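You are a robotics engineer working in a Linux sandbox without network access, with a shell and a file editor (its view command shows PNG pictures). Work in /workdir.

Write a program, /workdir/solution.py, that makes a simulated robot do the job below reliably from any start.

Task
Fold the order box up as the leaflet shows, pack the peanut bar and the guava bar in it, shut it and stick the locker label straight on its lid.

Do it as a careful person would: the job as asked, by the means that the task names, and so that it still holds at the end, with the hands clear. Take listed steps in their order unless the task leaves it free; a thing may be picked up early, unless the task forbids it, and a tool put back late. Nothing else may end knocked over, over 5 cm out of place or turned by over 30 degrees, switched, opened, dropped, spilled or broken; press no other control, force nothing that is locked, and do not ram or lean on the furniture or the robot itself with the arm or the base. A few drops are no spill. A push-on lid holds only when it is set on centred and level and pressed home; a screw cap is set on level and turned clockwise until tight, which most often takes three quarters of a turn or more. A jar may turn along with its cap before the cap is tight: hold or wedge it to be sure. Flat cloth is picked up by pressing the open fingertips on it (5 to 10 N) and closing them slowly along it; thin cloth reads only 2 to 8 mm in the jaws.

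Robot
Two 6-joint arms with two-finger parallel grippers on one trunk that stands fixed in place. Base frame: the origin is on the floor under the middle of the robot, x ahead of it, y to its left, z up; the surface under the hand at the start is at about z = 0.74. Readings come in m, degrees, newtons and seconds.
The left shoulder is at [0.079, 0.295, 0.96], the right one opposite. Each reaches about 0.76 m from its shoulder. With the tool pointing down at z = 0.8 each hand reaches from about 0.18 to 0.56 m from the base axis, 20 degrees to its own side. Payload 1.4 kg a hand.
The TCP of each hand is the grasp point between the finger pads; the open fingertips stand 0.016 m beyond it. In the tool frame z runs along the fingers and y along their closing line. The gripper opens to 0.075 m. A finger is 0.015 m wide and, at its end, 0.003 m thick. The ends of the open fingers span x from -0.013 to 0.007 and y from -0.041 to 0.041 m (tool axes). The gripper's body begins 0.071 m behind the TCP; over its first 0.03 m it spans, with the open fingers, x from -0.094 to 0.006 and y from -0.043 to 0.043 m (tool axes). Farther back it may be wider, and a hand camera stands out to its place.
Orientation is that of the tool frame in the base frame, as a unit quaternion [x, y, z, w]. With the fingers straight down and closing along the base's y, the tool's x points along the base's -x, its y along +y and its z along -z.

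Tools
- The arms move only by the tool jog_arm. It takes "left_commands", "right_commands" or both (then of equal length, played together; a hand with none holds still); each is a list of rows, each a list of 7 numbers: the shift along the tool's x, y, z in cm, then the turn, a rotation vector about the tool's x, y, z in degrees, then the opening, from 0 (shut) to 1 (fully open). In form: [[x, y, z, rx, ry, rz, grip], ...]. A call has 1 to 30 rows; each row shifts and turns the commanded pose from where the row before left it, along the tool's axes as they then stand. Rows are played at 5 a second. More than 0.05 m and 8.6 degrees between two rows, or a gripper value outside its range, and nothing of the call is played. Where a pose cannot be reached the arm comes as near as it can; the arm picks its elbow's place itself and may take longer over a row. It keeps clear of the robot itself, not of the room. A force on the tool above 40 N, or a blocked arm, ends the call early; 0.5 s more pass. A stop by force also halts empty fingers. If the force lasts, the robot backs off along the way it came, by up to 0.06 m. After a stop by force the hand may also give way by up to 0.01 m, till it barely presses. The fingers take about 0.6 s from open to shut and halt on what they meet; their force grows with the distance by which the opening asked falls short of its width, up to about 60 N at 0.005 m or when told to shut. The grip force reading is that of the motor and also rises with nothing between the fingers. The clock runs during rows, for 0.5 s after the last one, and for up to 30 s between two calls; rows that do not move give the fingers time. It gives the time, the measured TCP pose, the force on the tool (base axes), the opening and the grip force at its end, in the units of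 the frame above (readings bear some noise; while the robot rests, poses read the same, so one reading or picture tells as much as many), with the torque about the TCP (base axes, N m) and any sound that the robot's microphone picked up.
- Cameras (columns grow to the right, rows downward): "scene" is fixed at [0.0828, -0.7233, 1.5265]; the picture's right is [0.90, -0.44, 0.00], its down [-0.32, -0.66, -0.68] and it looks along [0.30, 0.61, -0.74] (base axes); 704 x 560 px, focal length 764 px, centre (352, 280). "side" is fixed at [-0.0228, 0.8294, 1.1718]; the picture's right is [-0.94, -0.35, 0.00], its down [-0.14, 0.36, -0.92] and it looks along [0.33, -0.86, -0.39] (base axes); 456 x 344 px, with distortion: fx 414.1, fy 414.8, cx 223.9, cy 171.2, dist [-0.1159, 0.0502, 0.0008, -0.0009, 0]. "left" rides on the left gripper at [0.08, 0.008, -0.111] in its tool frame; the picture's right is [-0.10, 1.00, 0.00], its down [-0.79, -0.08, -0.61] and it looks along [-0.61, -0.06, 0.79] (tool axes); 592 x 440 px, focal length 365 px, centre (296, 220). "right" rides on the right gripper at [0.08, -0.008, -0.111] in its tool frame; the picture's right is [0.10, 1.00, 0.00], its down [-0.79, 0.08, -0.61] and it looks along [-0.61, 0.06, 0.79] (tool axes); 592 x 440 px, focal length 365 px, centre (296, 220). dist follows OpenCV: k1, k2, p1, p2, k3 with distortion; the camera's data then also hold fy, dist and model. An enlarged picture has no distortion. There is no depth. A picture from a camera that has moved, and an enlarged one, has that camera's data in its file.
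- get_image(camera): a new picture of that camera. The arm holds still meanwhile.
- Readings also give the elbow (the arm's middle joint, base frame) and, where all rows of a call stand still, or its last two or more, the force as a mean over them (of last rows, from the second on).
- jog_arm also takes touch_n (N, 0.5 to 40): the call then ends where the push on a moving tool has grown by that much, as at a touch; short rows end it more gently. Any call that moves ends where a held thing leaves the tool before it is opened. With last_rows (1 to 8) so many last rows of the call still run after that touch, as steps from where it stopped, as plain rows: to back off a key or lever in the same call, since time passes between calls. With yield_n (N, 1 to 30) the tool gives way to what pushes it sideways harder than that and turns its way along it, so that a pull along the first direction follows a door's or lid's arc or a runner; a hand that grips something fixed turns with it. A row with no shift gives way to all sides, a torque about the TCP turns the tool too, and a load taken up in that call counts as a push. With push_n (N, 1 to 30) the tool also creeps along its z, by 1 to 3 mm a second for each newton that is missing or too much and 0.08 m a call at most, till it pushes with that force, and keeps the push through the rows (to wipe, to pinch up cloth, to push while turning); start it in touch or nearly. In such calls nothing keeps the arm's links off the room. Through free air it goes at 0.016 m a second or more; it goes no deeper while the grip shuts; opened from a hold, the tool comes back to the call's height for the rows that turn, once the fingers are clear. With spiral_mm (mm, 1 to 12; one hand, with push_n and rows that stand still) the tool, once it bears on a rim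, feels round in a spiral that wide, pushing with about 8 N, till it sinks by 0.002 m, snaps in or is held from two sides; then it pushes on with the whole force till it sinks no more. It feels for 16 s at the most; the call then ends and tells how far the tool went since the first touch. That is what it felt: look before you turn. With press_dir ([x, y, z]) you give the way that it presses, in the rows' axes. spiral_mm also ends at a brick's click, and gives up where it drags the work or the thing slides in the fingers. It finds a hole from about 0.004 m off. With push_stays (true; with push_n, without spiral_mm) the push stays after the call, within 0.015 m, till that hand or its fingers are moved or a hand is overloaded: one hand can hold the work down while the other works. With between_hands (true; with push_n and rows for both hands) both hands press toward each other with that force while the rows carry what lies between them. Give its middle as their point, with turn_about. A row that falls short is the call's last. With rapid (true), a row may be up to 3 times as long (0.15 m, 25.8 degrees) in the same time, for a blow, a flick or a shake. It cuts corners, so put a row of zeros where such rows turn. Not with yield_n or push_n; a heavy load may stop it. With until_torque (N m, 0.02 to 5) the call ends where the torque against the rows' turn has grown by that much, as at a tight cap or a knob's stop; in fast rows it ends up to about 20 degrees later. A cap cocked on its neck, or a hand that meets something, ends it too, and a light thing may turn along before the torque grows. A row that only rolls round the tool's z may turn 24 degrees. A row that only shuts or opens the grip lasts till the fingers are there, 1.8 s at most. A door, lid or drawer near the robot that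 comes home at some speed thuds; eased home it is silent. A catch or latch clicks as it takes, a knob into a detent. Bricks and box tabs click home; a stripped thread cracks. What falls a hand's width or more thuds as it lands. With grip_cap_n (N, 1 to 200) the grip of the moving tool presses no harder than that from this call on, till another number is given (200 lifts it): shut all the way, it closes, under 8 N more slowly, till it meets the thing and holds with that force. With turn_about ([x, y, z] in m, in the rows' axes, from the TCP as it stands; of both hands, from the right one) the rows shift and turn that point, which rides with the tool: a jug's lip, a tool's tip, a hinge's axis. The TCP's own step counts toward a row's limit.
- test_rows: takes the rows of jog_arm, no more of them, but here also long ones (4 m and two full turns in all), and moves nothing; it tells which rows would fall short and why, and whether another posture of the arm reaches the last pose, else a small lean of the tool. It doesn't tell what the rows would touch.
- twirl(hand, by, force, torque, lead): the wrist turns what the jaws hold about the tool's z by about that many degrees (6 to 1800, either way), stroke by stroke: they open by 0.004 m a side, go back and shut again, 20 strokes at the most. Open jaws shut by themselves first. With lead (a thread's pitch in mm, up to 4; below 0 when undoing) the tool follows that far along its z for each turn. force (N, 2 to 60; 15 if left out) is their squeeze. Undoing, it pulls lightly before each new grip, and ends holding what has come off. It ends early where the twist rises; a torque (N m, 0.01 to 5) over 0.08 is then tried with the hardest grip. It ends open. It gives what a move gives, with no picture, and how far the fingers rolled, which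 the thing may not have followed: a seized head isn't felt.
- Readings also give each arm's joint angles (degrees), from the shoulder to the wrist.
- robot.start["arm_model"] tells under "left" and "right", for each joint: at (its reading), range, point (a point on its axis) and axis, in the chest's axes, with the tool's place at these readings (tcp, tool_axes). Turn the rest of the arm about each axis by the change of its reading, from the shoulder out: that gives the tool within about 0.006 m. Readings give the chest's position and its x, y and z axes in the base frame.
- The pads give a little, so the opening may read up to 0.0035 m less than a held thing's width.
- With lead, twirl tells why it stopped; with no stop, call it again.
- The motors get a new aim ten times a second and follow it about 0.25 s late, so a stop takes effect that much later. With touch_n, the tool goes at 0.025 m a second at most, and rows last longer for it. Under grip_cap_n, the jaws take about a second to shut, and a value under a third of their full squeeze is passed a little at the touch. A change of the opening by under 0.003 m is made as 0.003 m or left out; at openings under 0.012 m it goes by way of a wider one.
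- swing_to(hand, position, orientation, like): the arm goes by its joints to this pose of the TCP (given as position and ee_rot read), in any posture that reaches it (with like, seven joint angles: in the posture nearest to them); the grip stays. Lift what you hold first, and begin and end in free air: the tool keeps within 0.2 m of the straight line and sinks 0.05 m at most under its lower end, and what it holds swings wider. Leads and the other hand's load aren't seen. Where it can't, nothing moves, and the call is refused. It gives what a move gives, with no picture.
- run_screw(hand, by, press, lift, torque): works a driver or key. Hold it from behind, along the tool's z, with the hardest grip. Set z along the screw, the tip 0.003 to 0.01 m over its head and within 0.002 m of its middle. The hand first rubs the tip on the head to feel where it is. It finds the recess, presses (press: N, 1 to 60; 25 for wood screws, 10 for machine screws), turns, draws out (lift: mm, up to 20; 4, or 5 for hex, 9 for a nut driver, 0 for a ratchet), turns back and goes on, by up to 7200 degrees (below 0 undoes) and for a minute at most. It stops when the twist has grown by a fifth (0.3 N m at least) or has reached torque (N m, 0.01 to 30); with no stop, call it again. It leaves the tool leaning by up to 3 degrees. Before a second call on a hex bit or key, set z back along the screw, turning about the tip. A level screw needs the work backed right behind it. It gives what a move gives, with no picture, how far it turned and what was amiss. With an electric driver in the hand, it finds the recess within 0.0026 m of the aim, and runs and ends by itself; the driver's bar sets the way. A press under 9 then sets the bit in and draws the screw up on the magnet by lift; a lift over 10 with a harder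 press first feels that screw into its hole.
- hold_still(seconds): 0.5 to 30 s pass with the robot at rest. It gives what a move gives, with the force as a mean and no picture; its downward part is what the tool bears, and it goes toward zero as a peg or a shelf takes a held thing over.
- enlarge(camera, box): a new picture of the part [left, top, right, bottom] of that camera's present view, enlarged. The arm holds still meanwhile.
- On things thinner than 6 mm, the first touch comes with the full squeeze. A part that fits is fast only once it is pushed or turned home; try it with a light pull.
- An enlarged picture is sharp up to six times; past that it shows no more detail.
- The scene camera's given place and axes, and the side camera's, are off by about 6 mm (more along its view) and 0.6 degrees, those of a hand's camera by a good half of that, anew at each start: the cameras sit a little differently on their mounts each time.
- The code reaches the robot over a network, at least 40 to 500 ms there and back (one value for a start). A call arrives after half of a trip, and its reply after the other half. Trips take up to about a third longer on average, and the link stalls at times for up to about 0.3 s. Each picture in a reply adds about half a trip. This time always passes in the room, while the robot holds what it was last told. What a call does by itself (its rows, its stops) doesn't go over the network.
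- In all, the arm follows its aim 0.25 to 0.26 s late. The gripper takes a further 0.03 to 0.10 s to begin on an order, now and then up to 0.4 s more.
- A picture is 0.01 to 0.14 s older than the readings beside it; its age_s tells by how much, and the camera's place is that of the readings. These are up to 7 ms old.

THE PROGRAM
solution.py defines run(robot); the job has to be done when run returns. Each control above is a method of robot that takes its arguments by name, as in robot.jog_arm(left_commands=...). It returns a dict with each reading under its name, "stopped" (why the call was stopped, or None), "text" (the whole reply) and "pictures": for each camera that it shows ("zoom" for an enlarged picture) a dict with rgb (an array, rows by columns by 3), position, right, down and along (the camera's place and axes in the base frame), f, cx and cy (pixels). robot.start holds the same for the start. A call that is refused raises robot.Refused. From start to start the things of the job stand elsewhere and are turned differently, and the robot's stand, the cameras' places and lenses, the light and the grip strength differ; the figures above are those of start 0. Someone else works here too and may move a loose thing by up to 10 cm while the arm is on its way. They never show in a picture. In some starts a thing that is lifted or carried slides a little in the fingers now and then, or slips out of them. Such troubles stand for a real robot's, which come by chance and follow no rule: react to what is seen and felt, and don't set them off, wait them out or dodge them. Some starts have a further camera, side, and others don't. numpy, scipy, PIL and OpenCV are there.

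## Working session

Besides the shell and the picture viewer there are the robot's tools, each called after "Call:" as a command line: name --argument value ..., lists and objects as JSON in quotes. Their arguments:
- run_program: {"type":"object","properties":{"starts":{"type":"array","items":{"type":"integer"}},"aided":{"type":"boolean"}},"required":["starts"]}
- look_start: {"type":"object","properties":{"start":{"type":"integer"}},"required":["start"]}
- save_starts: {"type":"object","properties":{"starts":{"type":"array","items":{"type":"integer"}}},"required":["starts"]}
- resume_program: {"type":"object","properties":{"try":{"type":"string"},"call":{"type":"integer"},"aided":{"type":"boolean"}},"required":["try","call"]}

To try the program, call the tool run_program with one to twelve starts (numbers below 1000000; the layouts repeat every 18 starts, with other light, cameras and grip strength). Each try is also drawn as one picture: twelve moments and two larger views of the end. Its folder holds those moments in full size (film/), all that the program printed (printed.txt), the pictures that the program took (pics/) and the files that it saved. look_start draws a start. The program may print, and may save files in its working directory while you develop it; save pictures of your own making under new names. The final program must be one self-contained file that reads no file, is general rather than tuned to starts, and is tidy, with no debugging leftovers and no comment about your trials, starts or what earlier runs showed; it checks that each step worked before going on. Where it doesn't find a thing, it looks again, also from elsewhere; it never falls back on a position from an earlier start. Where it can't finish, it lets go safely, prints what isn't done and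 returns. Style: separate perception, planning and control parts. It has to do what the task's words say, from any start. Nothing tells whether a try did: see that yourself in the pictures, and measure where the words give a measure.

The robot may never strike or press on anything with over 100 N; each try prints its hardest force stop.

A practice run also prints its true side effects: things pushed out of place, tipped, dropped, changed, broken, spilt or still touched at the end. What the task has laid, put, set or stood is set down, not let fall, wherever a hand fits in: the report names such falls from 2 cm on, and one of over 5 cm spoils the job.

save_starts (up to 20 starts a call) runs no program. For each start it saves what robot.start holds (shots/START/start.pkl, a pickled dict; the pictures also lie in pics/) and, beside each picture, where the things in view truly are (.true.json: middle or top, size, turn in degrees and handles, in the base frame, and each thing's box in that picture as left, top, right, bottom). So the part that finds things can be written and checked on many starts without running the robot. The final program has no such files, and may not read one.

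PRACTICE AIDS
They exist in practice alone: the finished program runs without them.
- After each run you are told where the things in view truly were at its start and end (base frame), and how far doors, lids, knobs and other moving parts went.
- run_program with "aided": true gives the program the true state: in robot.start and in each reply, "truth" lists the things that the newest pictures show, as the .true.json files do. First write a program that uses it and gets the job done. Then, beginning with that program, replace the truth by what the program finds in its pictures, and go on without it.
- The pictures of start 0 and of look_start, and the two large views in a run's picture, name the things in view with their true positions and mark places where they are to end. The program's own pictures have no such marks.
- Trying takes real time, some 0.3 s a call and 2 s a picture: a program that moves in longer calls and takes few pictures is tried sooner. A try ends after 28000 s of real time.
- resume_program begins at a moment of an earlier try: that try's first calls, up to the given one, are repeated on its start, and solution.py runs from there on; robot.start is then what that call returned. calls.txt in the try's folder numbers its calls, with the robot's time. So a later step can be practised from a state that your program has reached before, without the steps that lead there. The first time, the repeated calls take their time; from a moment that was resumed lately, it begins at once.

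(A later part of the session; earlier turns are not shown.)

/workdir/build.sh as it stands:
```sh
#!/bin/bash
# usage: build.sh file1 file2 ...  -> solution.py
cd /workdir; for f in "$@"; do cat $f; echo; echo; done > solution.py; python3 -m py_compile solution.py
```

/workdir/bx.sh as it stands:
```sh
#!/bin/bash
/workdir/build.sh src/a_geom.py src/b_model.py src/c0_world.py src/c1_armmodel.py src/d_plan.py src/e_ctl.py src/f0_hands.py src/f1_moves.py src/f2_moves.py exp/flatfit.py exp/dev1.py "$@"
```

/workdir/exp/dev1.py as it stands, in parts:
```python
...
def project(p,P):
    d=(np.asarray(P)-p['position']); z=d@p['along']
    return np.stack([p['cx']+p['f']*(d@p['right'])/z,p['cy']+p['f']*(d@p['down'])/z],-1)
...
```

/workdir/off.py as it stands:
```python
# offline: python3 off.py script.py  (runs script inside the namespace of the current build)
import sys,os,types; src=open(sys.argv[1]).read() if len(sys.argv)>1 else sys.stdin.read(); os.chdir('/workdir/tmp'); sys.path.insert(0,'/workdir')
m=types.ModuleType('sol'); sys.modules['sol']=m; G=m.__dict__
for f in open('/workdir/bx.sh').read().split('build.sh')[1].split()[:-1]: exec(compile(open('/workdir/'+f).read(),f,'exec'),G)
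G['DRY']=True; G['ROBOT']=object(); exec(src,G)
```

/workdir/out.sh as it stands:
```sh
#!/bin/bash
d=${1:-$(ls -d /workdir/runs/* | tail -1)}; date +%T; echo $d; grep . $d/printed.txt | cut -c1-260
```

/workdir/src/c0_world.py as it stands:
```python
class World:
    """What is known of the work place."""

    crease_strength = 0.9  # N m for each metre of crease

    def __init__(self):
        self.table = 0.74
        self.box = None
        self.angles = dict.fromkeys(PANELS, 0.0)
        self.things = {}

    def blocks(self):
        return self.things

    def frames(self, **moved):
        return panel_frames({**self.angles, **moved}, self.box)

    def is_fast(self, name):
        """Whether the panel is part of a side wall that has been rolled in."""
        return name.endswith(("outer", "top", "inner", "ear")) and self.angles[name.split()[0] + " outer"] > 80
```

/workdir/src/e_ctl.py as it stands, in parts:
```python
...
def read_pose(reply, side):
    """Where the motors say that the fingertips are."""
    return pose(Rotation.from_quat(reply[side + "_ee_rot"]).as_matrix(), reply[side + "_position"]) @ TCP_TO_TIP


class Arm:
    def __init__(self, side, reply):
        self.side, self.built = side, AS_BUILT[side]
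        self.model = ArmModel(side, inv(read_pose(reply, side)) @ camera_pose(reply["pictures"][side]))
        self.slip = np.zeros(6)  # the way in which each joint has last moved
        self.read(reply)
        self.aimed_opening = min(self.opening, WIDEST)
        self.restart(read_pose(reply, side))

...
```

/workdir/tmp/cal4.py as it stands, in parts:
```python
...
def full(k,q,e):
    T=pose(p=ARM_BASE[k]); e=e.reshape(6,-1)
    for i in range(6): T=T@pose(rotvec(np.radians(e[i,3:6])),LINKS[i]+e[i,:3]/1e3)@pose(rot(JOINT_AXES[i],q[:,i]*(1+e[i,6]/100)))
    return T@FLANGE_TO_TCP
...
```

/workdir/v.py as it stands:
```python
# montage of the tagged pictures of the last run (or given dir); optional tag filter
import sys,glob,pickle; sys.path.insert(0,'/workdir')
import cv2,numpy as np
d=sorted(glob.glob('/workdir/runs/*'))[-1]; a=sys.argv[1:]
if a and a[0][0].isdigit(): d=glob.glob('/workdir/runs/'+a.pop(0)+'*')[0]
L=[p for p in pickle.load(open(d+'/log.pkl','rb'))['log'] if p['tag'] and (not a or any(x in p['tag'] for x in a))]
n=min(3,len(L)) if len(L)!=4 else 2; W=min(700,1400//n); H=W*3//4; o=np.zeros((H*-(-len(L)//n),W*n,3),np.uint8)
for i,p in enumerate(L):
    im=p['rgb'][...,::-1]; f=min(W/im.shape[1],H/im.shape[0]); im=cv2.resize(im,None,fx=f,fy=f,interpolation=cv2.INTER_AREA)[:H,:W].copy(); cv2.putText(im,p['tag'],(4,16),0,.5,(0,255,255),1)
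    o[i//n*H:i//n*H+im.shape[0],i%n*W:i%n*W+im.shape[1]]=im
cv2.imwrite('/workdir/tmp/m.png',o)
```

Call:
resume_program --try "083_start4" --call 336 --aided true

```text
start 4: the program ran to its end; ended at 928 s after 20 calls; force stops 0; side effects: none; picture: runs/084_start4/film.png
truly, at the start (base frame, m): order box middle [0.365, 0.065, 0.741], turned -96.0 degrees; peanut bar middle [0.58, 0.353, 0.748], turned 123.0 degrees; order box inside top [0.369, 0.064, 0.743], turned -96.0 degrees; guava bar middle [0.319, 0.309, 0.748], turned 105.0 degrees; locker label middle [0.524, -0.265, 0.815], turned -123.0 degrees; order box right front ear middle [0.269, -0.04, 0.741], turned to -0.0 degrees (shut 90.0, open 0.0); order box right outer wall middle [0.352, -0.057, 0.741], turned to -0.0 degrees (shut 90.0, open 0.0); order box right wall top middle [0.348, -0.089, 0.741], turned to 0.0 degrees (shut 90.0, open 0.0); order box right inner wall middle [0.345, -0.121, 0.741], turned to 0.0 degrees (shut 90.0, open 0.0); order box front wall middle [0.281, 0.074, 0.741], turned to 0.0 degrees (shut 90.0, open 0.0); order box left front ear middle [0.294, 0.188, 0.741], turned to -0.0 degrees (shut 90.0, open 0.0); order box left inner wall middle [0.386, 0.25, 0.741], turned to 0.0 degrees (shut 90.0, open 0.0); order box left wall top middle [0.382, 0.219, 0.741], turned to 0.0 degrees (shut 90.0, open 0.0); order box left outer wall middle [0.379, 0.186, 0.741], turned to -0.0 degrees (shut 90.0, open 0.0); order box right back ear middle [0.436, -0.059, 0.741], turned to 0.0 degrees (shut 90.0, open 0.0); order box back wall middle [0.45, 0.055, 0.741], turned to -0.0 degrees (shut 90.0, open 0.0)
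truly, at the end (base frame, m): order box middle [0.359, 0.032, 0.741], turned -90.0 degrees; locker label middle [0.361, 0.031, 0.799], turned -90.0 degrees; order box lid middle [0.36, 0.032, 0.797], turned to 91.3 degrees (shut 90.0, open 0.0); order box front wall middle [0.302, 0.033, 0.77], turned to 89.3 degrees (shut 90.0, open 0.0); order box tuck flap middle [0.305, 0.033, 0.769], turned to 88.2 degrees (shut 90.0, open 0.0); order box left wall top middle [0.359, 0.123, 0.799], turned to 93.2 degrees (shut 90.0, open 0.0); order box right wall top middle [0.359, -0.058, 0.799], turned to 90.8 degrees (shut 90.0, open 0.0); order box left inner wall middle [0.359, 0.119, 0.771], turned to 86.1 degrees (shut 90.0, open 0.0); order box right lid wing middle [0.359, -0.047, 0.776], turned to 96.4 degrees (shut 90.0, open 0.0); order box right front ear middle [0.327, -0.058, 0.769], turned to 89.5 degrees (shut 90.0, open 0.0); order box left outer wall middle [0.359, 0.126, 0.771], turned to 89.5 degrees (shut 90.0, open 0.0); order box right inner wall middle [0.359, -0.054, 0.771], turned to 88.5 degrees (shut 90.0, open 0.0); order box back wall middle [0.415, 0.032, 0.771], turned to 91.1 degrees (shut 90.0, open 0.0); order box left front ear middle [0.327, 0.123, 0.769], turned to 89.5 degrees (shut 90.0, open 0.0); order box right outer wall middle [0.359, -0.061, 0.771], turned to 89.5 degrees (shut 90.0, open 0.0); label feeder middle [0.575, -0.298, 0.777], turned -123.0 degrees
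truly, parts that move: order box right front ear turns from 90 (shut) to 0 (open) degrees: -0 at the start, -0 to 89.5 on the way, 89.5 at the end; order box right outer wall turns from 90 (shut) to 0 (open) degrees: -0 at the start, -0 to 89.5 on the way, 89.5 at the end; order box right wall top turns from 90 (shut) to 0 (open) degrees: 0 at the start, 0 to 90.8 on the way, 90.8 at the end; order box right inner wall turns from 90 (shut) to 0 (open) degrees: 0 at the start, 0 to 88.5 on the way, 88.5 at the end; order box front wall turns from 90 (shut) to 0 (open) degrees: 0 at the start, 0 to 89.4 on the way, 89.3 at the end; order box left front ear turns from 90 (shut) to 0 (open) degrees: -0 at the start, -0 to 89.5 on the way, 89.5 at the end; order box left inner wall turns from 90 (shut) to 0 (open) degrees: 0 at the start, 0 to 86.1 on the way, 86.1 at the end; order box left wall top turns from 90 (shut) to 0 (open) degrees: 0 at the start, 0 to 93.2 on the way, 93.2 at the end
```

```bash
cd /workdir && ./out.sh && python3 v.py
```

```text
09:31:38
/workdir/runs/084_start4
right None 0.00 {} margin 40
341 907s 1 box 359,32,0.0 front=89 back=91 lid=91 tuck=88 lw=95? lt=93 li=86 rw=96 | r -9,-1,79 e0,-1,-1 w[-1.2 0. 0.6]
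over 342 342 [0.359, 0.03, 0.815] [0.076, 0.046, 0.0] 0.0 20 [0.804, 0.826] tip [0.3502 0.0308 0.82  ] [-1.2  0.   0.6] 0.0002
down 344 344 [0.36, 0.031, 0.803] [0.076, 0.046, 0.0] 0.0 2 [0.798, 0.809] tip [0.3503 0.0313 0.803 ] [-0.3  0.1 -2.7] 0.0002
left None 0.00 {'ARM': (9, 2)} margin 49
350 920s 3 box 359,32,-0.1 front=89 back=91 lid=91 tuck=88 lw=95? lt=93 li=86 rw=96 | l 11,19,61 e-1,2,1 w[ 0.3 -0.8 -7.3]
press 351 351 [0.361, 0.031, 0.803] [0.076, 0.046, 0.0] 0.0 2 [0.798, 0.809] tip [0.3508 0.0314 0.803 ] [-0.9  0.1 -2.9] 0.0002
out 354 354 [0.361, 0.031, 0.799] [0.076, 0.046, 0.0] 0.0 2 [0.798, 0.8] tip [0.3232 0.0127 0.8272] [ 0.4 -0.1 -0.4] 0.0103
free 356 356 [0.361, 0.031, 0.799] [0.076, 0.046, 0.0] 0.0 2 [0.798, 0.8] tip [0.3231 0.0122 0.8272] [ 0.4 -0.1 -0.4] 0.0103
CHECKPOINT laid 084_start4 356
```

View /workdir/tmp/m.png

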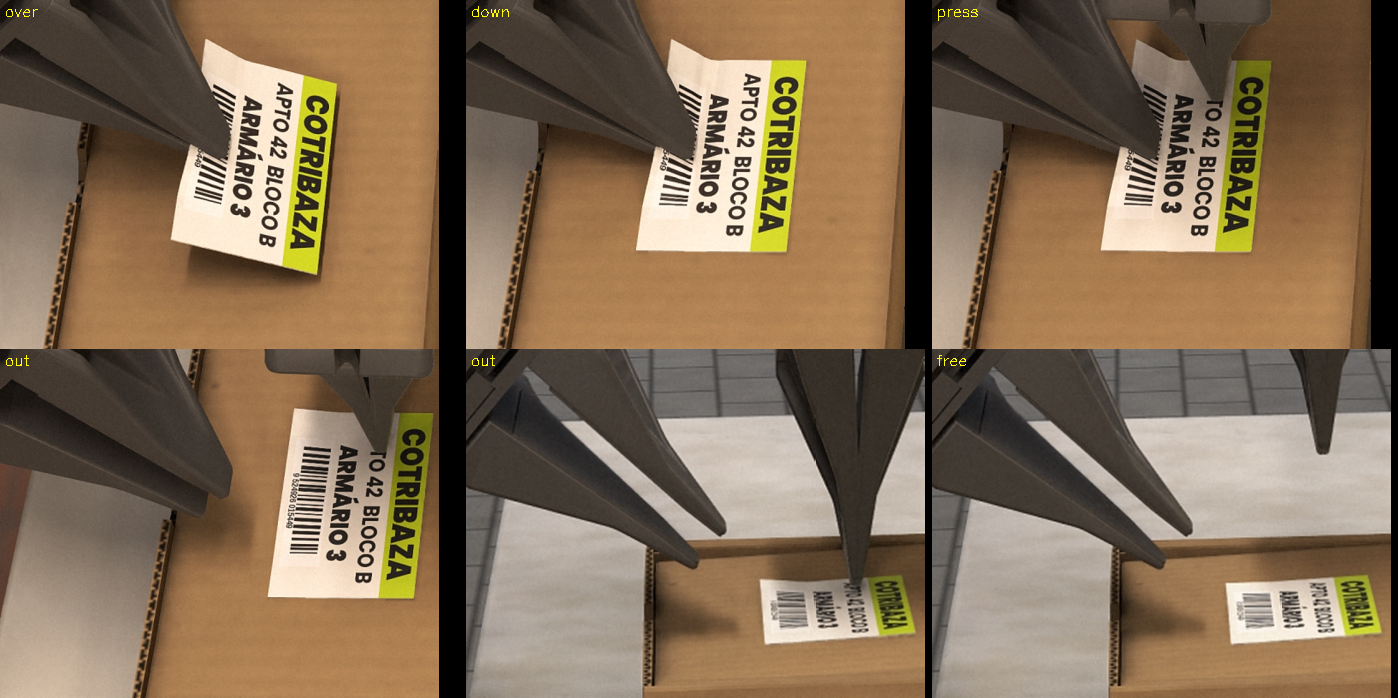

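```bash
cd /workdir && cat > tmp/top.py <<'E'
import json,pickle
ims=[]
xs=np.arange(.9,.05,-.0028); ys=np.arange(.66,-.62,-.0028); P=np.stack([*np.meshgrid(xs,ys,indexing='ij'),np.full((len(xs),len(ys)),.74)],-1)
for S in range(18):
    st=pickle.load(open(f'/workdir/shots/{S}/start.pkl','rb')); p=st['pictures']['scene']; uv=project(p,P).astype(np.float32)
    im=cv2.remap(p['rgb'],uv[...,0],uv[...,1],cv2.INTER_LINEAR)[...,::-1].copy()
    px=lambda x,y:(int((.66-y)/.0028),int((.9-x)/.0028))
    cv2.rectangle(im,px(.35-.0565,.035-.093),px(.35+.0565,.035+.093),(0,255,0),1); cv2.putText(im,str(S),(3,14),0,.5,(0,255,255),1); ims.append(im)
    print(S,np.round(p['position'],2),round(p['f']),p['rgb'].shape[:2],np.round(st['pictures']['side']['position'],2) if 'side' in st['pictures'] else '',round(st['pictures']['left']['f']),st['pictures']['left']['rgb'].shape[:2])
cv2.imwrite('m.png',np.vstack([np.hstack(ims[i:i+3]) for i in range(0,18,3)]))
E
python3 off.py tmp/top.py
```

```text
0 [ 0.08 -0.72  1.53] 764 (560, 704) [-0.02  0.83  1.17] 365 (440, 592)
1 [0.29 1.26 1.64] 769 (560, 704) [ 0.22 -1.13  1.34] 365 (440, 592)
2 [0.58 0.73 1.42] 582 (560, 704) [ 0.21 -0.82  1.12] 365 (440, 592)
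3 [0.65 0.59 1.68] 593 (560, 704) [ 0.21 -0.8   1.06] 365 (440, 592)
4 [ 0.46 -0.56  1.54] 572 (560, 704) [ 0.31 -1.16  1.1 ] 365 (440, 592)
5 [0.01 0.75 1.35] 697 (560, 704) [ 0.13 -0.77  1.07] 365 (440, 592)
6 [0.05 0.76 1.42] 731 (560, 704) [0.42 1.27 1.27] 365 (440, 592)
7 [-0.48 -1.43  2.24] 769 (560, 704) [-0.03 -0.76  1.09] 365 (440, 592)
8 [ 0.11 -1.01  1.58] 769 (560, 704) [0.44 0.84 1.2 ] 365 (440, 592)
9 [0.25 0.74 1.41] 707 (560, 704) [ 0.69 -0.8   1.1 ] 365 (440, 592)
10 [0.   1.12 1.65] 769 (560, 704) [-0.07  1.68  1.39] 365 (440, 592)
11 [0.37 0.9  1.54] 525 (560, 704) [ 0.01 -0.69  1.16] 365 (440, 592)
12 [0.33 1.09 1.68] 769 (560, 704) [ 0.17 -0.73  1.15] 365 (440, 592)
13 [ 0.67 -0.71  1.51] 569 (560, 704) [0.1  0.74 1.07] 365 (440, 592)
14 [ 0.48 -0.69  1.4 ] 591 (560, 704) [-0.02  0.78  1.23] 365 (440, 592)
15 [0.14 1.44 1.77] 769 (560, 704) [0.47 0.94 1.13] 365 (440, 592)
16 [0.31 0.82 1.84] 708 (560, 704) [ 0.22 -1.15  1.39] 365 (440, 592)
17 [-0.28  1.2   2.01] 769 (560, 704) [0.1  0.94 1.21] 365 (440, 592)
```

View /workdir/tmp/m.png

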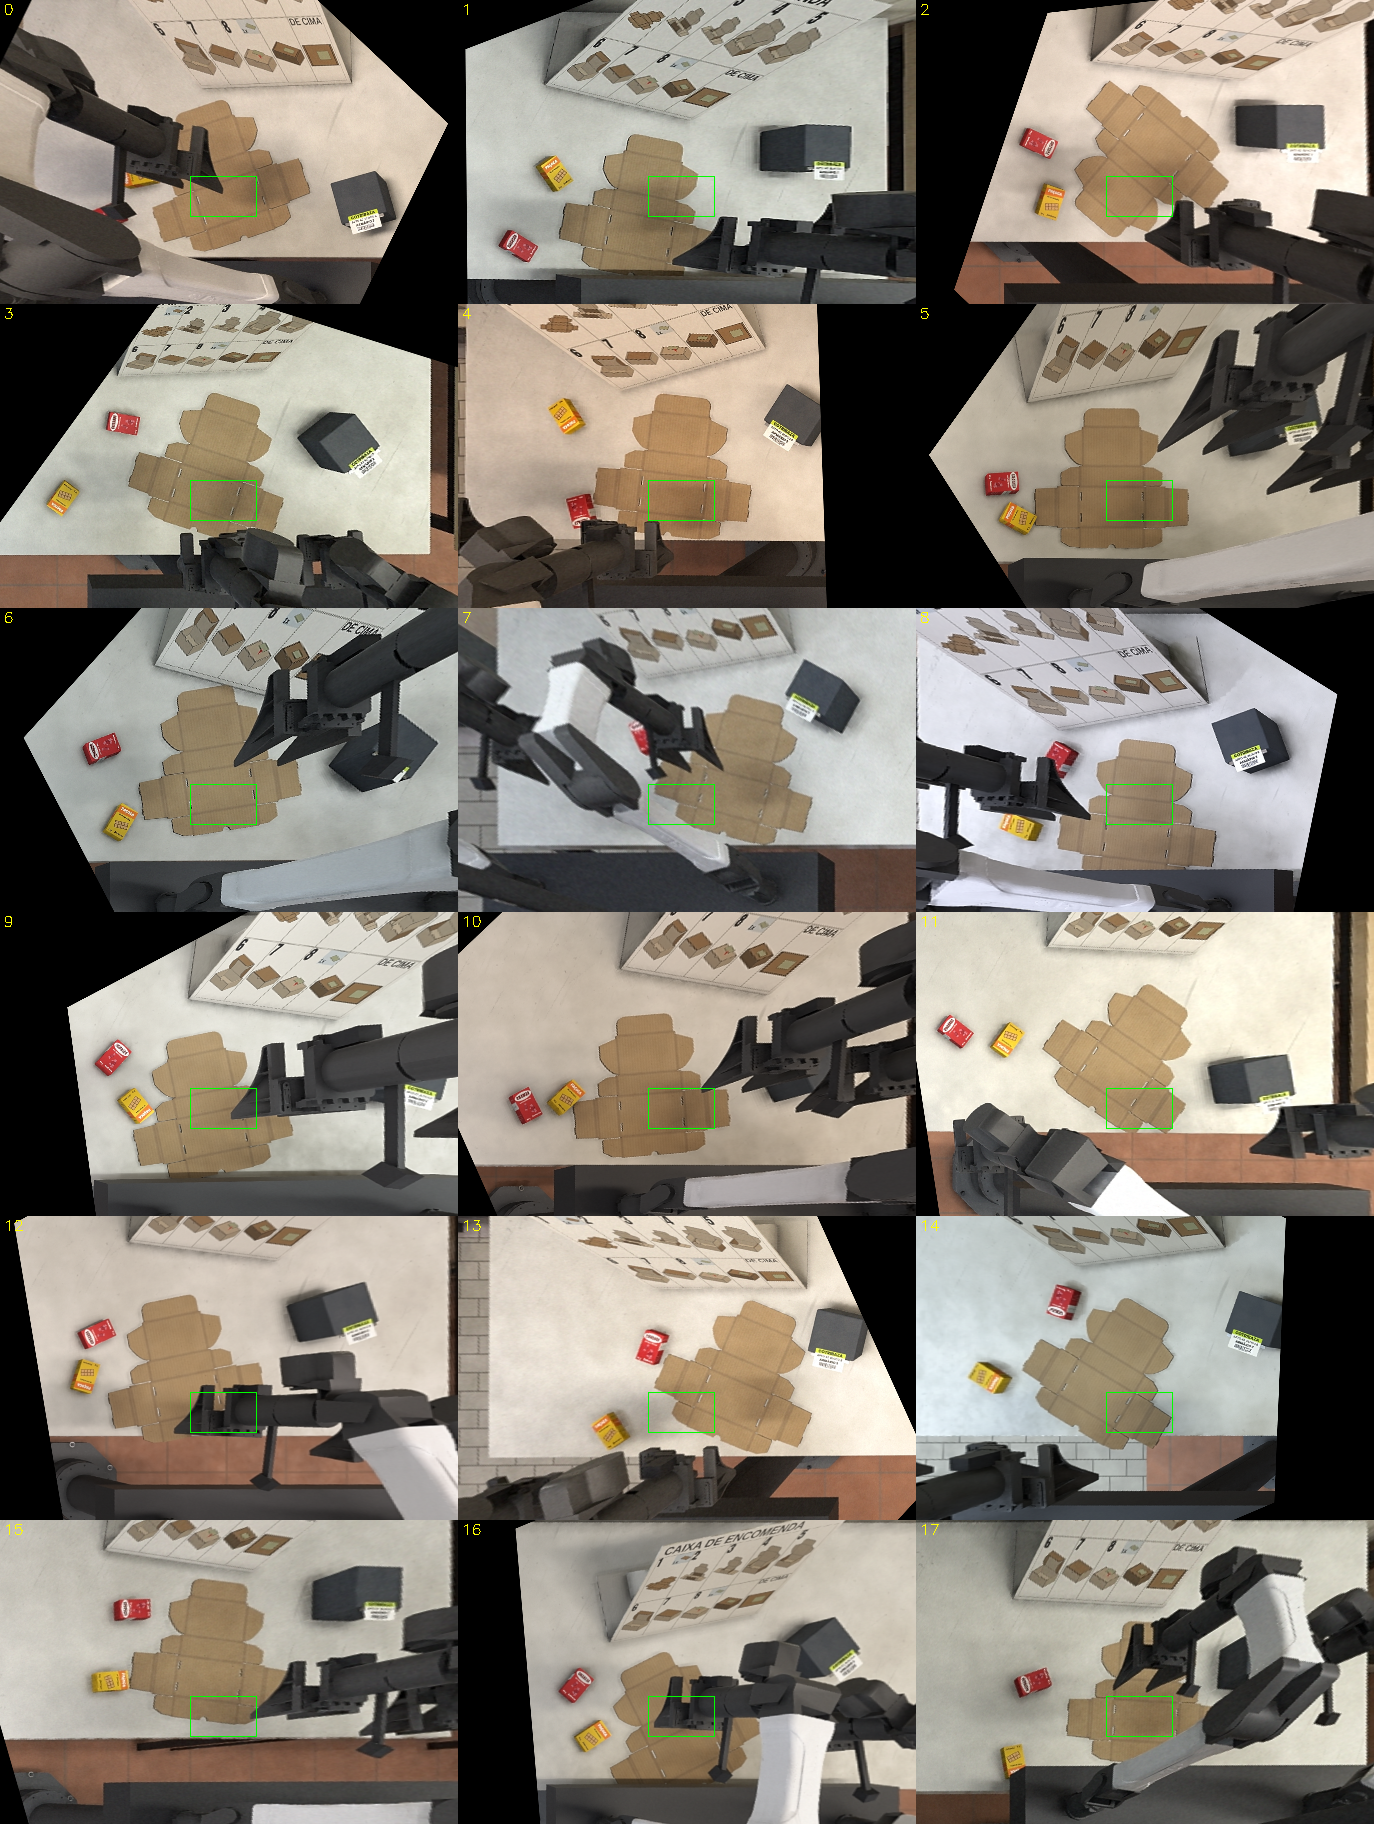

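```bash
cd /workdir && for f in e21 e26 e27 e29 e30 e31 e32 e33; do echo "## $f"; cat exp/$f.py; done; ./out.sh runs/056_start4 | tail -32
```

```text
## e21
def main(robot):
    global D
    d=D=restore('048_start4','S1'); w=d.world; H=d.hands; k=H.gripping='left'
    held=inv(w.frames()['front'])@d.arms[k].tip
    w.box=pose(p=(.35,.035,.7415))
    st=[Step(w.frames(bottom=b,front=f)['front']@held) for b,f in ((15,50),(0,62))]
    H.lead(k,st); d.flat=1; d.look('front','back'); d.show('placed',k); w.angles['bottom']=0
    spots=[(10,v,1.5,0) for v in (-190,190)]; F=['front','left front ear','right front ear']; sp2=[(25,v,1.5,90) for v in (-100,-50,50,100)]
    mv,hold=H.planner.best_with_hold([replace(x,steps=[Step(st[-1].tip,.04)]+x.steps) for x in front_wall_folds(w,142) if x.side==k],F,H.holds(sp2)); H.take_hold(hold)
    H.lead(k,[replace(st[-1],opening=.04),Step(drawn_back(st[-1].tip,.045),.04)]); H.gripping=None; d.look('front','back')
    d.do(front_wall_folds(w,142),F,sp2,'S3',each=(-6,),watch=['front','back']); d.checkpoint('S3')
    d.do(back_wall_folds(w,141),['tuck'],spots,'S2',each=(-5,),watch=['back','lid']); d.need('back',70)
    d.checkpoint('S2')
    for k in SIDES:
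        for e in ('front','back'):
            n=f'{k} {e} ear'; d.do(ear_folds(w,n,150),[n],spots+[(0,v,1.5,90) for v in (-100,100)],n,each=(3,5,9),watch=[n,e]); d.need(n,70)
    d.checkpoint('ears')
    d.do(front_wall_folds(w,96),F,spots,'F',watch=F); d.do(back_wall_folds(w,90),['tuck'],spots,'B',watch=['back','lid']); d.checkpoint('re')
    k='left'; W=[k+' outer',k+' top',k+' inner']
    d.do(side_lifts(w,k),W,[(-10,-30,1.5,0),(-10,-50,1.5,0),(-10,-30,1.5,90)],'lift',watch=W); d.need(W[0],8); d.checkpoint('lift')
## e26
def main(robot):
    global D
    d=D=restore('056_start4','lift'); w=d.world; H=d.hands
    k='right'; E=['right back ear','right front ear']
    H.let_go(); d.look(*E)
    R=w.box[:3,:3]@hand(0,(-26,0))
    at=lambda z,o,**kw:Step(standing(R,apply(w.box,[.004,-.0895,z*MM])),o*MM,**kw)
    m=Move(k,[at(75,30),at(20,30,exact=True),at(20,8),at(20,0),at(12,0,push=-5*Z,pace=.002),at(1.5,0,push=-8*Z,pace=.002),at(1.5,0,push=-18*Z,angles=dict(front=90,back=90))])
    explain(d,m,E); H.travel(k,m.steps[0].tip,.03); H.lead(k,m.steps[1:3]); d.look(*E); d.show('at',k); d.zoom((0,-.09,.03),r=.08,tag='a')
    d.body.call('jog_arm',right_commands=[[0,0,0,0,0,0,0]]*5,grip_cap_n=5); d.arms[k].aimed_opening=0.
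    d.steps(replace(m,steps=m.steps[2:]),'hold',True,E); d.zoom((0,-.09,.03),r=.08,tag='b'); H.holding=m; d.checkpoint('hold')
## e27
def main(robot):
    global D
    d=D=restore('060_start4','hold'); w=d.world; H=d.hands
    k='left'; W=[k+' outer',k+' top',k+' inner']; T=W+[k+' front ear',k+' back ear']
    m=H.planner.best(side_rolls(w,k),T); explain(d,m,T); H.travel(k,m.steps[0].tip,0.)
    m.steps=m.steps[:-3]; s=m.steps[-1];  r=lambda:print('   ',[w.angles[n] for n in W])
    d.steps(m,'roll',(10,12,13,14),T)
    d.checkpoint('rolled')
    d.body.squeeze(k,8); d.look(*W); d.show('pinch',k); r()
    H.lead(k,[Step(s.tip,0.,-8*Z,dwell=1.)]); d.look(*W); d.show(f'press',k); r()
    H.lead(k,[Step(s.tip,.016)]); d.look(*W); d.show(f'open',k); r()
    H.lead(k,[Step(s.tip,.035),Step(shifted(s.tip,.06*Z),.035)]); d.look(*W); d.show(f'up',k); r(); d.checkpoint('up')
## e29
def main(robot):
    global D
    d=D=restore('067_start4','left'); w=d.world; H=d.hands; d.quiet=1; S=lambda k:[k+' '+x for x in ('outer','top','inner','front ear','back ear')]
    k='right'; T=S(k); W=T[:3]; sp=[(-10,88,59.6)]
    d.do(side_lifts(w,k),W,sp,'lift',watch=W); d.need(W[0],8)
    m=d.do([replace(m,steps=m.steps[:-4]) for m in side_rolls(w,k)],T,sp,'roll',(),W); d.last=m.steps[-1]; d.checkpoint('near')
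    s=d.last; out=SIGN[k]*w.box[:3,1]
    H.lead(k,[replace(s,tip=shifted(s.tip,.009*Z))]); d.look(*W); d.show('up',k)
    d.body.squeeze(k,6); d.look(*W); d.show('pinch',k)
    H.lead(k,[Step(shifted(s.tip,.009*Z+.004*out),0.,-5*Z),Step(shifted(s.tip,.004*out),0.,-12*Z,pace=.002)]); d.look(*W); d.show('slide',k)
    H.lead(k,[Step(shifted(s.tip,.004*out),0.),Step(shifted(s.tip,.004*out),.035),Step(shifted(s.tip,.004*out+.07*Z),.035)]); d.look(*W); d.show('off',k); d.need(W[2],85)
    H.let_go(); H.park('left')
    d.go(top_press(w,k),'top',(),T)
    for k in SIDES: H.park(k)
    d.look('front','back','lid','tuck','left wing','right wing'); d.show('end'); d.zoom(P=(0,0,.08),tag='end',r=.2); d.checkpoint('tray')
## e30
def main(robot):
    global D
    d=D=restore('071_start4','tray'); w=d.world; H=d.hands
    def barpose(n):
        t=d.body.truth[n]; return pose(rot(Z,t['yaw']+90),[*t['centre'][:2],.7485])
    def tell(n,tag,P):
        d.zoom(apply(inv(w.box),P),r=.07); t=d.body.truth[n]; print(tag,n,np.round(apply(inv(w.box),t['centre'])*1e3),t['yaw'],t['tilt'],t['n']>=d.body.fresh)
    def carry(n,moves):
        w.things.pop(n); m=H.planner.best(moves,()); explain(d,m); k=m.side; S=m.steps
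        H.travel(k,S[0].tip,WIDEST); H.lead(k,S[1:3]); d.body.squeeze(k,5); print('opening',d.arms[k].opening); H.lead(k,S[3:4])
        r=[i for i,s in enumerate(S) if i>3 and s.opening][0]
        H.travel(k,S[4].tip,0.,np.array([[x,0,0,.028] for x in (-.03,0,.03)])); H.lead(k,S[5:r]); d.show('down',k); H.lead(k,S[r:]); tell(n,'laid',S[r].tip[:3,3]); return m
    carry('peanut bar',bar_packs(w,barpose('peanut bar'),-32))
    G=pose(p=(.46,.3,.7485)); carry('guava bar',bar_shifts(barpose('guava bar'),[G])); d.sync()
    if DRY: w.things['guava bar']=0
    carry('guava bar',bar_packs(w,G if DRY else barpose('guava bar'),32)); H.park('left'); d.zoom(P=(0,0,.03),tag='end',r=.12); d.show('end'); tell('peanut bar','',w.box[:3,3])
    for k in SIDES: d.body.squeeze(k,200,.03,1)
    d.checkpoint('packed')
## e31
def main(robot):
    global D
    d=D=restore('072_start4','packed'); w=d.world; H=d.hands
    def hold(h,T):
        o=h.side; explain(d,h,T); H.travel(o,h.steps[0].tip,h.steps[0].opening); H.lead(o,h.steps[1:2]); d.body.squeeze(o,25); H.lead(o,h.steps[3:]); H.holding=h
    def free(): h=H.holding; H.holding=None; H.lead(h.side,h.steps[2::-1])
    hold(wing_hold(w,'right'),['right wing'])
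    d.go(flap_folds(w,'left','tuck',132),'tuck',(3,5,7,9),['tuck','lid'],(9,),['tuck']); free(); H.park('left'); d.look('tuck','lid'); d.need('tuck',60); d.checkpoint('tuck')
    for k in SIDES:
        hold(front_hold(w,OTHER[k]),['front']); n=k+' wing'
        d.go(flap_folds(w,k,n,168),'wing',(10,),[n,'lid'],(),[n])
        free(); H.park(k); H.park(OTHER[k]); d.need(n,80)
    d.look('tuck','lid'); d.checkpoint('wings')
## e32
def main(robot):
    global D
    d=D=restore('074_start4','wings'); w=d.world; H=d.hands
    d.go(tuck_folds(w,122),'tuck',(7,8,9),['tuck','lid'],(9,),['tuck']); d.need('tuck',55); H.park('right'); d.checkpoint('tuck')
    d.go(lid_shuts(w),'shut',True,['tuck','lid'],(7,10,-1),['tuck','lid']); d.checkpoint('shut')
## e33
def main(robot):
    global D
    d=D=restore('080_start4','tuck'); w=d.world; H=d.hands
    m=H.planner.best(lid_shuts(w),['tuck','lid']); a=replace(m,steps=m.steps[:-6]); b=replace(m,steps=m.steps[-7:])
    d.go(a,'shut',True,['tuck','lid'],(5,-1),['tuck','lid']); d.need('lid',66); d.need('tuck',100,130); d.checkpoint('in')
    d.steps(b,'press',True,['tuck','lid'],(2,-1)); d.checkpoint('shut')
73 225s S210 box 349,34,0.0 front=82 back=118 lid=5 tuck=2 rbe=-1 | l -36,40,166 e1,-2,2 w[-0.6 0.4 0. ]
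74 229s S214 box 349,34,0.2 front=82 back=79 lid=1 tuck=2 lbe=-1 rbe=-1 | l 132,99,174 e-1,2,-1 w[-0.2 -0.1 -0.2]
CHECKPOINT S2 056_start4 74
# left front ear left (15, 0) cost 0.52 | hold (10, -190, 1.5, 0) [ 0.  -0.5] | cpu 0.1
77 238s left front ear3 box 349,35,0.4 front=84 back=80 lid=1? tuck=2? lfe=17 lbe=-1 rbe=-1 | l -50,127,13 e1,-1,1 w[ 1.2 -0.9 -1.1]
78 239s left front ear5 box 349,35,0.4 front=86 back=79 lid=1? tuck=2? lfe=51 lbe=-1 rbe=-1 | l -28,114,11 e-2,2,-1 w[ 0. -1.2 1.2]
80 251s left front ear9 box 349,35,0.4 front=78 back=79 lid=1? tuck=2? lfe=157 lbe=-1 rbe=-1 | l -37,63,10 e-4,2,-2 w[-1.1 -0.5 0.6]
81 255s left front ear14 box 349,35,0.2 front=78 back=79 lid=1? tuck=2? lfe=94 lbe=-1 rbe=-1 | l -24,148,48 e-1,-1,0 w[ 0.1 0. -0.2]
# left back ear left (0, 0) cost 0.70 | hold (10, -190, 1.5, 0) [ 0.  -0.5] | cpu 0.1
85 263s left back ear3 box 348,35,0.0 front=78 back=85 lid=1? tuck=2? lfe=94 lbe=28 rbe=-1 | l 51,128,16 e-7,-3,1 w[ 0.2 -0.9 -1. ]
86 265s left back ear5 box 348,35,0.0 front=78 back=85 lid=1? tuck=2? lfe=94 lbe=65 rbe=-1 | l 25,112,16 e-2,-3,0 w[-0.3 -0.4 -0.6]
88 278s left back ear9 box 348,35,0.4 front=78 back=74 lid=1? tuck=2? lfe=94 lbe=152 rbe=-1 | l 38,58,15 e1,-2,1 w[ 0.9 -0.5 -0.6]
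89 282s left back ear14 box 348,35,0.2 front=78 back=73 lid=1? tuck=2? lfe=76 lbe=90 rbe=-1 | l 23,148,50 e0,-0,-0 w[-0.8 0.7 0.8]
# right front ear right (0, 8) cost 0.79 | hold (10, 190, 1.5, 0) [-0. -0.] | cpu 0.2
97 305s right front ear3 box 349,35,0.4 front=86 back=73 lid=1? tuck=2? lfe=76 lbe=90 rfe=19 rbe=-1 | r -55,-130,13 e2,0,1 w[ 0.9 0.5 -0.3]
98 307s right front ear5 box 349,35,0.4 front=88 back=73 lid=1? tuck=2? lfe=76 lbe=90 rfe=59 rbe=-1 | r -25,-112,14 e2,-0,2 w[ 0.6 1.6 -1.4]
100 319s right front ear9 box 349,35,0.4 front=78 back=73 lid=1? tuck=2? lfe=76 lbe=90 rfe=154 rbe=-1 | r -38,-63,12 e-3,-2,-0 w[-0.7 1.3 -1.2]
101 323s right front ear14 box 349,35,0.2 front=78 back=73 lid=1? tuck=2? lfe=76 lbe=90 rfe=92 rbe=-1 | r -21,-149,51 e2,-1,4 w[ 0. 1.1 -2.7]
# right back ear right (0, 0) cost 0.77 | hold (10, 190, 1.5, 0) [-0. -0.] | cpu 0.1
106 332s right back ear3 box 349,35,0.0 front=78 back=84 lid=1? tuck=2? lfe=76 lbe=90 rfe=92 rbe=20 | r 57,-131,19 e-1,-1,5 w[ 1. 4.1 -3.8]
107 334s right back ear5 box 349,35,0.0 front=78 back=87 lid=1? tuck=2? lfe=76 lbe=90 rfe=92 rbe=61 | r 30,-112,22 e2,2,6 w[ 1.7 3.4 -4.8]
109 347s right back ear9 box 349,35,0.3 front=78 back=71 lid=1? tuck=2? lfe=76 lbe=90 rfe=92 rbe=153 | r 40,-61,17 e4,-1,3 w[ 1.1 0.8 -1.2]
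110 351s right back ear14 box 349,35,0.2 front=78 back=71 lid=1? tuck=2? lfe=76 lbe=90 rfe=91 rbe=91 | r 25,-150,54 e2,-2,4 w[ 2.4 3.1 -4.9]
CHECKPOINT ears 056_start4 110
# F right (90, (-12, -25), -40) cost -0.19 | hold (10, 190, 1.5, 0) [-0. -0.] | cpu 0.2
114 370s F6 box 349,34,0.3 front=82 back=71 lid=1? tuck=2? lfe=76 lbe=90 rfe=91 rbe=91 | r -82,-40,91 e2,-0,4 w[ 0.4 0.4 -2.2]
# B right (0, 0) cost -0.01 | hold (10, 190, 1.5, 0) [-0. -0.] | cpu 0.1
118 391s B7 box 349,35,0.3 front=82 back=80 lid=1 tuck=1 lfe=76 lbe=90 rfe=91? rbe=91 | r 145,-101,175 e2,-4,4 w[-0.2 1.4 -0.9]
CHECKPOINT re 056_start4 118
# lift left (-1, 0) cost 0.42 | hold (-10, -30, 1.5, 90) [-0.34 -0.  ] | cpu 0.2
128 429s lift21 box 349,35,0.4 front=80 back=80 lid=1? tuck=1? lfe=80 lbe=90? lo=23 lt=1 li=1 rfe=91 rbe=91 | l -0,199,77 e-0,-0,0 w[-0.4 0.3 0. ] o53.8
CHECKPOINT lift 056_start4 128
```

```bash
cd /workdir && cp -r src src_old && sed -e 's#src/#src_old/#g' bx.sh > bx_old.sh && chmod +x bx_old.sh && cat build.sh && ls runs | grep ^045 && python3 - <<'E'
import pickle,numpy as np,glob
L=pickle.load(open('/workdir/runs/082_start4/log.pkl','rb'))['log']
for p in L: print(p['cam'],p['rgb'].shape,{k:(np.round(v,3).tolist()) for k,v in p.items() if k in('f','cx','cy','position','along','age_s')})
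st=pickle.load(open('/workdir/shots/4/start.pkl','rb'))
for c,p in st['pictures'].items(): print(c,p['rgb'].shape,{k:(np.round(v,3).tolist()) for k,v in p.items() if k in('f','cx','cy','position','along','dist')})
print(list(st.keys()))
print(L[-1]['truth'].get('leaflet'),L[-1]['truth'].get('label feeder'))
E
grep -h ">>" runs/0[6-8]*/printed.txt | cut -c1-200 | sed 's/>> [0-9]*//' | sort | uniq -c | sort -rn | head -12; cat tmp/cal4.py | head -40
```

```text
#!/bin/bash
# usage: build.sh file1 file2 ...  -> solution.py
cd /workdir; for f in "$@"; do cat $f; echo; echo; done > solution.py; python3 -m py_compile solution.py
045_start23
045_start4
045_start47
scene (560, 704, 3) {'position': [0.461, -0.559, 1.544], 'along': [-0.021, 0.643, -0.765], 'f': 3050.6, 'cx': 58.7, 'cy': -741.3, 'age_s': 0.032}
side (347, 456, 3) {'position': [0.314, -1.164, 1.096], 'along': [0.114, 0.982, -0.154], 'f': 3129.6, 'cx': -113.6, 'cy': -195.1, 'age_s': 0.024}
right (440, 592, 3) {'position': [0.381, -0.182, 0.96], 'along': [0.606, -0.343, -0.718], 'f': 365.0, 'cx': 296.0, 'cy': 220.0, 'age_s': 0.026}
right (440, 592, 3) {'position': [0.337, -0.16, 0.802], 'along': [0.88, -0.468, 0.082], 'f': 365.0, 'cx': 296.0, 'cy': 220.0, 'age_s': 0.047}
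scene (560, 704, 3) {'position': [0.461, -0.559, 1.544], 'along': [-0.021, 0.643, -0.765], 'f': 572.0, 'cx': 352.0, 'cy': 280.0}
right (440, 592, 3) {'position': [0.184, -0.071, 1.062], 'along': [0.607, 0.051, -0.793], 'f': 365.0, 'cx': 296.0, 'cy': 220.0}
left (440, 592, 3) {'position': [0.222, 0.265, 1.099], 'along': [0.611, -0.062, -0.789], 'f': 365.0, 'cx': 296.0, 'cy': 220.0}
side (344, 456, 3) {'position': [0.314, -1.164, 1.096], 'along': [0.114, 0.982, -0.154], 'f': 415.9, 'cx': 223.9, 'cy': 171.2, 'dist': [-0.116, 0.05, 0.001, -0.001, 0.0]}
['stopped', 'text', 't', 'left_position', 'left_ee_rot', 'left_force', 'left_moment', 'left_opening', 'left_finger_force', 'left_joint angles', 'left_elbow', 'right_position', 'right_ee_rot', 'right_force', 'right_moment', 'right_opening', 'right_finger_force', 'right_joint angles', 'right_elbow', 'chest position', 'chest axes', 'pictures', 'arm_model']
None {'name': 'label feeder', 'centre': [0.575, -0.298, 0.777], 'size': [0.12, 0.118, 0.075], 'yaw': -123.0, 'tilt': 0, 'foot_top_z': [0.74, 0.815], 'n': 332}
      2    stopped in row 4 (left hand): the held thing left the tool; the commanded pose is now the measured one
      2    stopped in row 2 (left hand): the held thing left the tool; the commanded pose is now the measured one
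      2    stopped in row 1 (left hand): the held thing left the tool; the commanded pose is now the measured one
      2    left hand out of reach, approached as far as the arm can: row 9 (row 9: the arm would meet the robot's body; short by 0.017 m and 3.0 degrees)
      2    heard: click, click
      1    stopped in row 9 (left hand): the held thing left the tool; the commanded pose is now the measured one
      1    stopped in row 3 (left hand): the held thing left the tool; the commanded pose is now the measured one
      1    stopped in row 12 (right hand): the held thing left the tool; the commanded pose is now the measured one
      1    stopped in row 11 (right hand): the held thing left the tool; the commanded pose is now the measured one
      1    stopped in row 11 (left hand): the force on the tool passed its limit at 40 N (the readings are from after the stop); the commanded pose is now the measured one
exec(open('/workdir/tmp/cal3.py').read().split("if __name__")[0])
def base(k,q,e): return pose(p=ARM_BASE[k]+e[:3]/1e3)@pose(rotvec(np.radians([e[3],e[4],0])))@pose(p=-ARM_BASE[k])@forward(k,q)
def full(k,q,e):
    T=pose(p=ARM_BASE[k]); e=e.reshape(6,-1)
    for i in range(6): T=T@pose(rotvec(np.radians(e[i,3:6])),LINKS[i]+e[i,:3]/1e3)@pose(rot(JOINT_AXES[i],q[:,i]*(1+e[i,6]/100)))
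    return T@FLANGE_TO_TCP
for run,o in list(out.items())[:2]:
    print(run); sel=lambda y:True
    x=fit(o,sel,[.02]*4,base,5,[15,15,15,1,1]); print('   ',np.round(x[:12],1),np.round(x[24:36],1),np.round(x[52:],1))
    x=fit(o,sel,[.02]*4,full,42,[15,15,15,1,1,.1,1]+[2,2,2,.3,.3,.3,1]*5); print('   ',np.round(x[:12],1),np.round(x[24:36],1)); print(np.round(np.hstack(x[52:].reshape(2,6,7)),1)); print(np.round(x[12:24],2),np.round(x[36:48],2))
```

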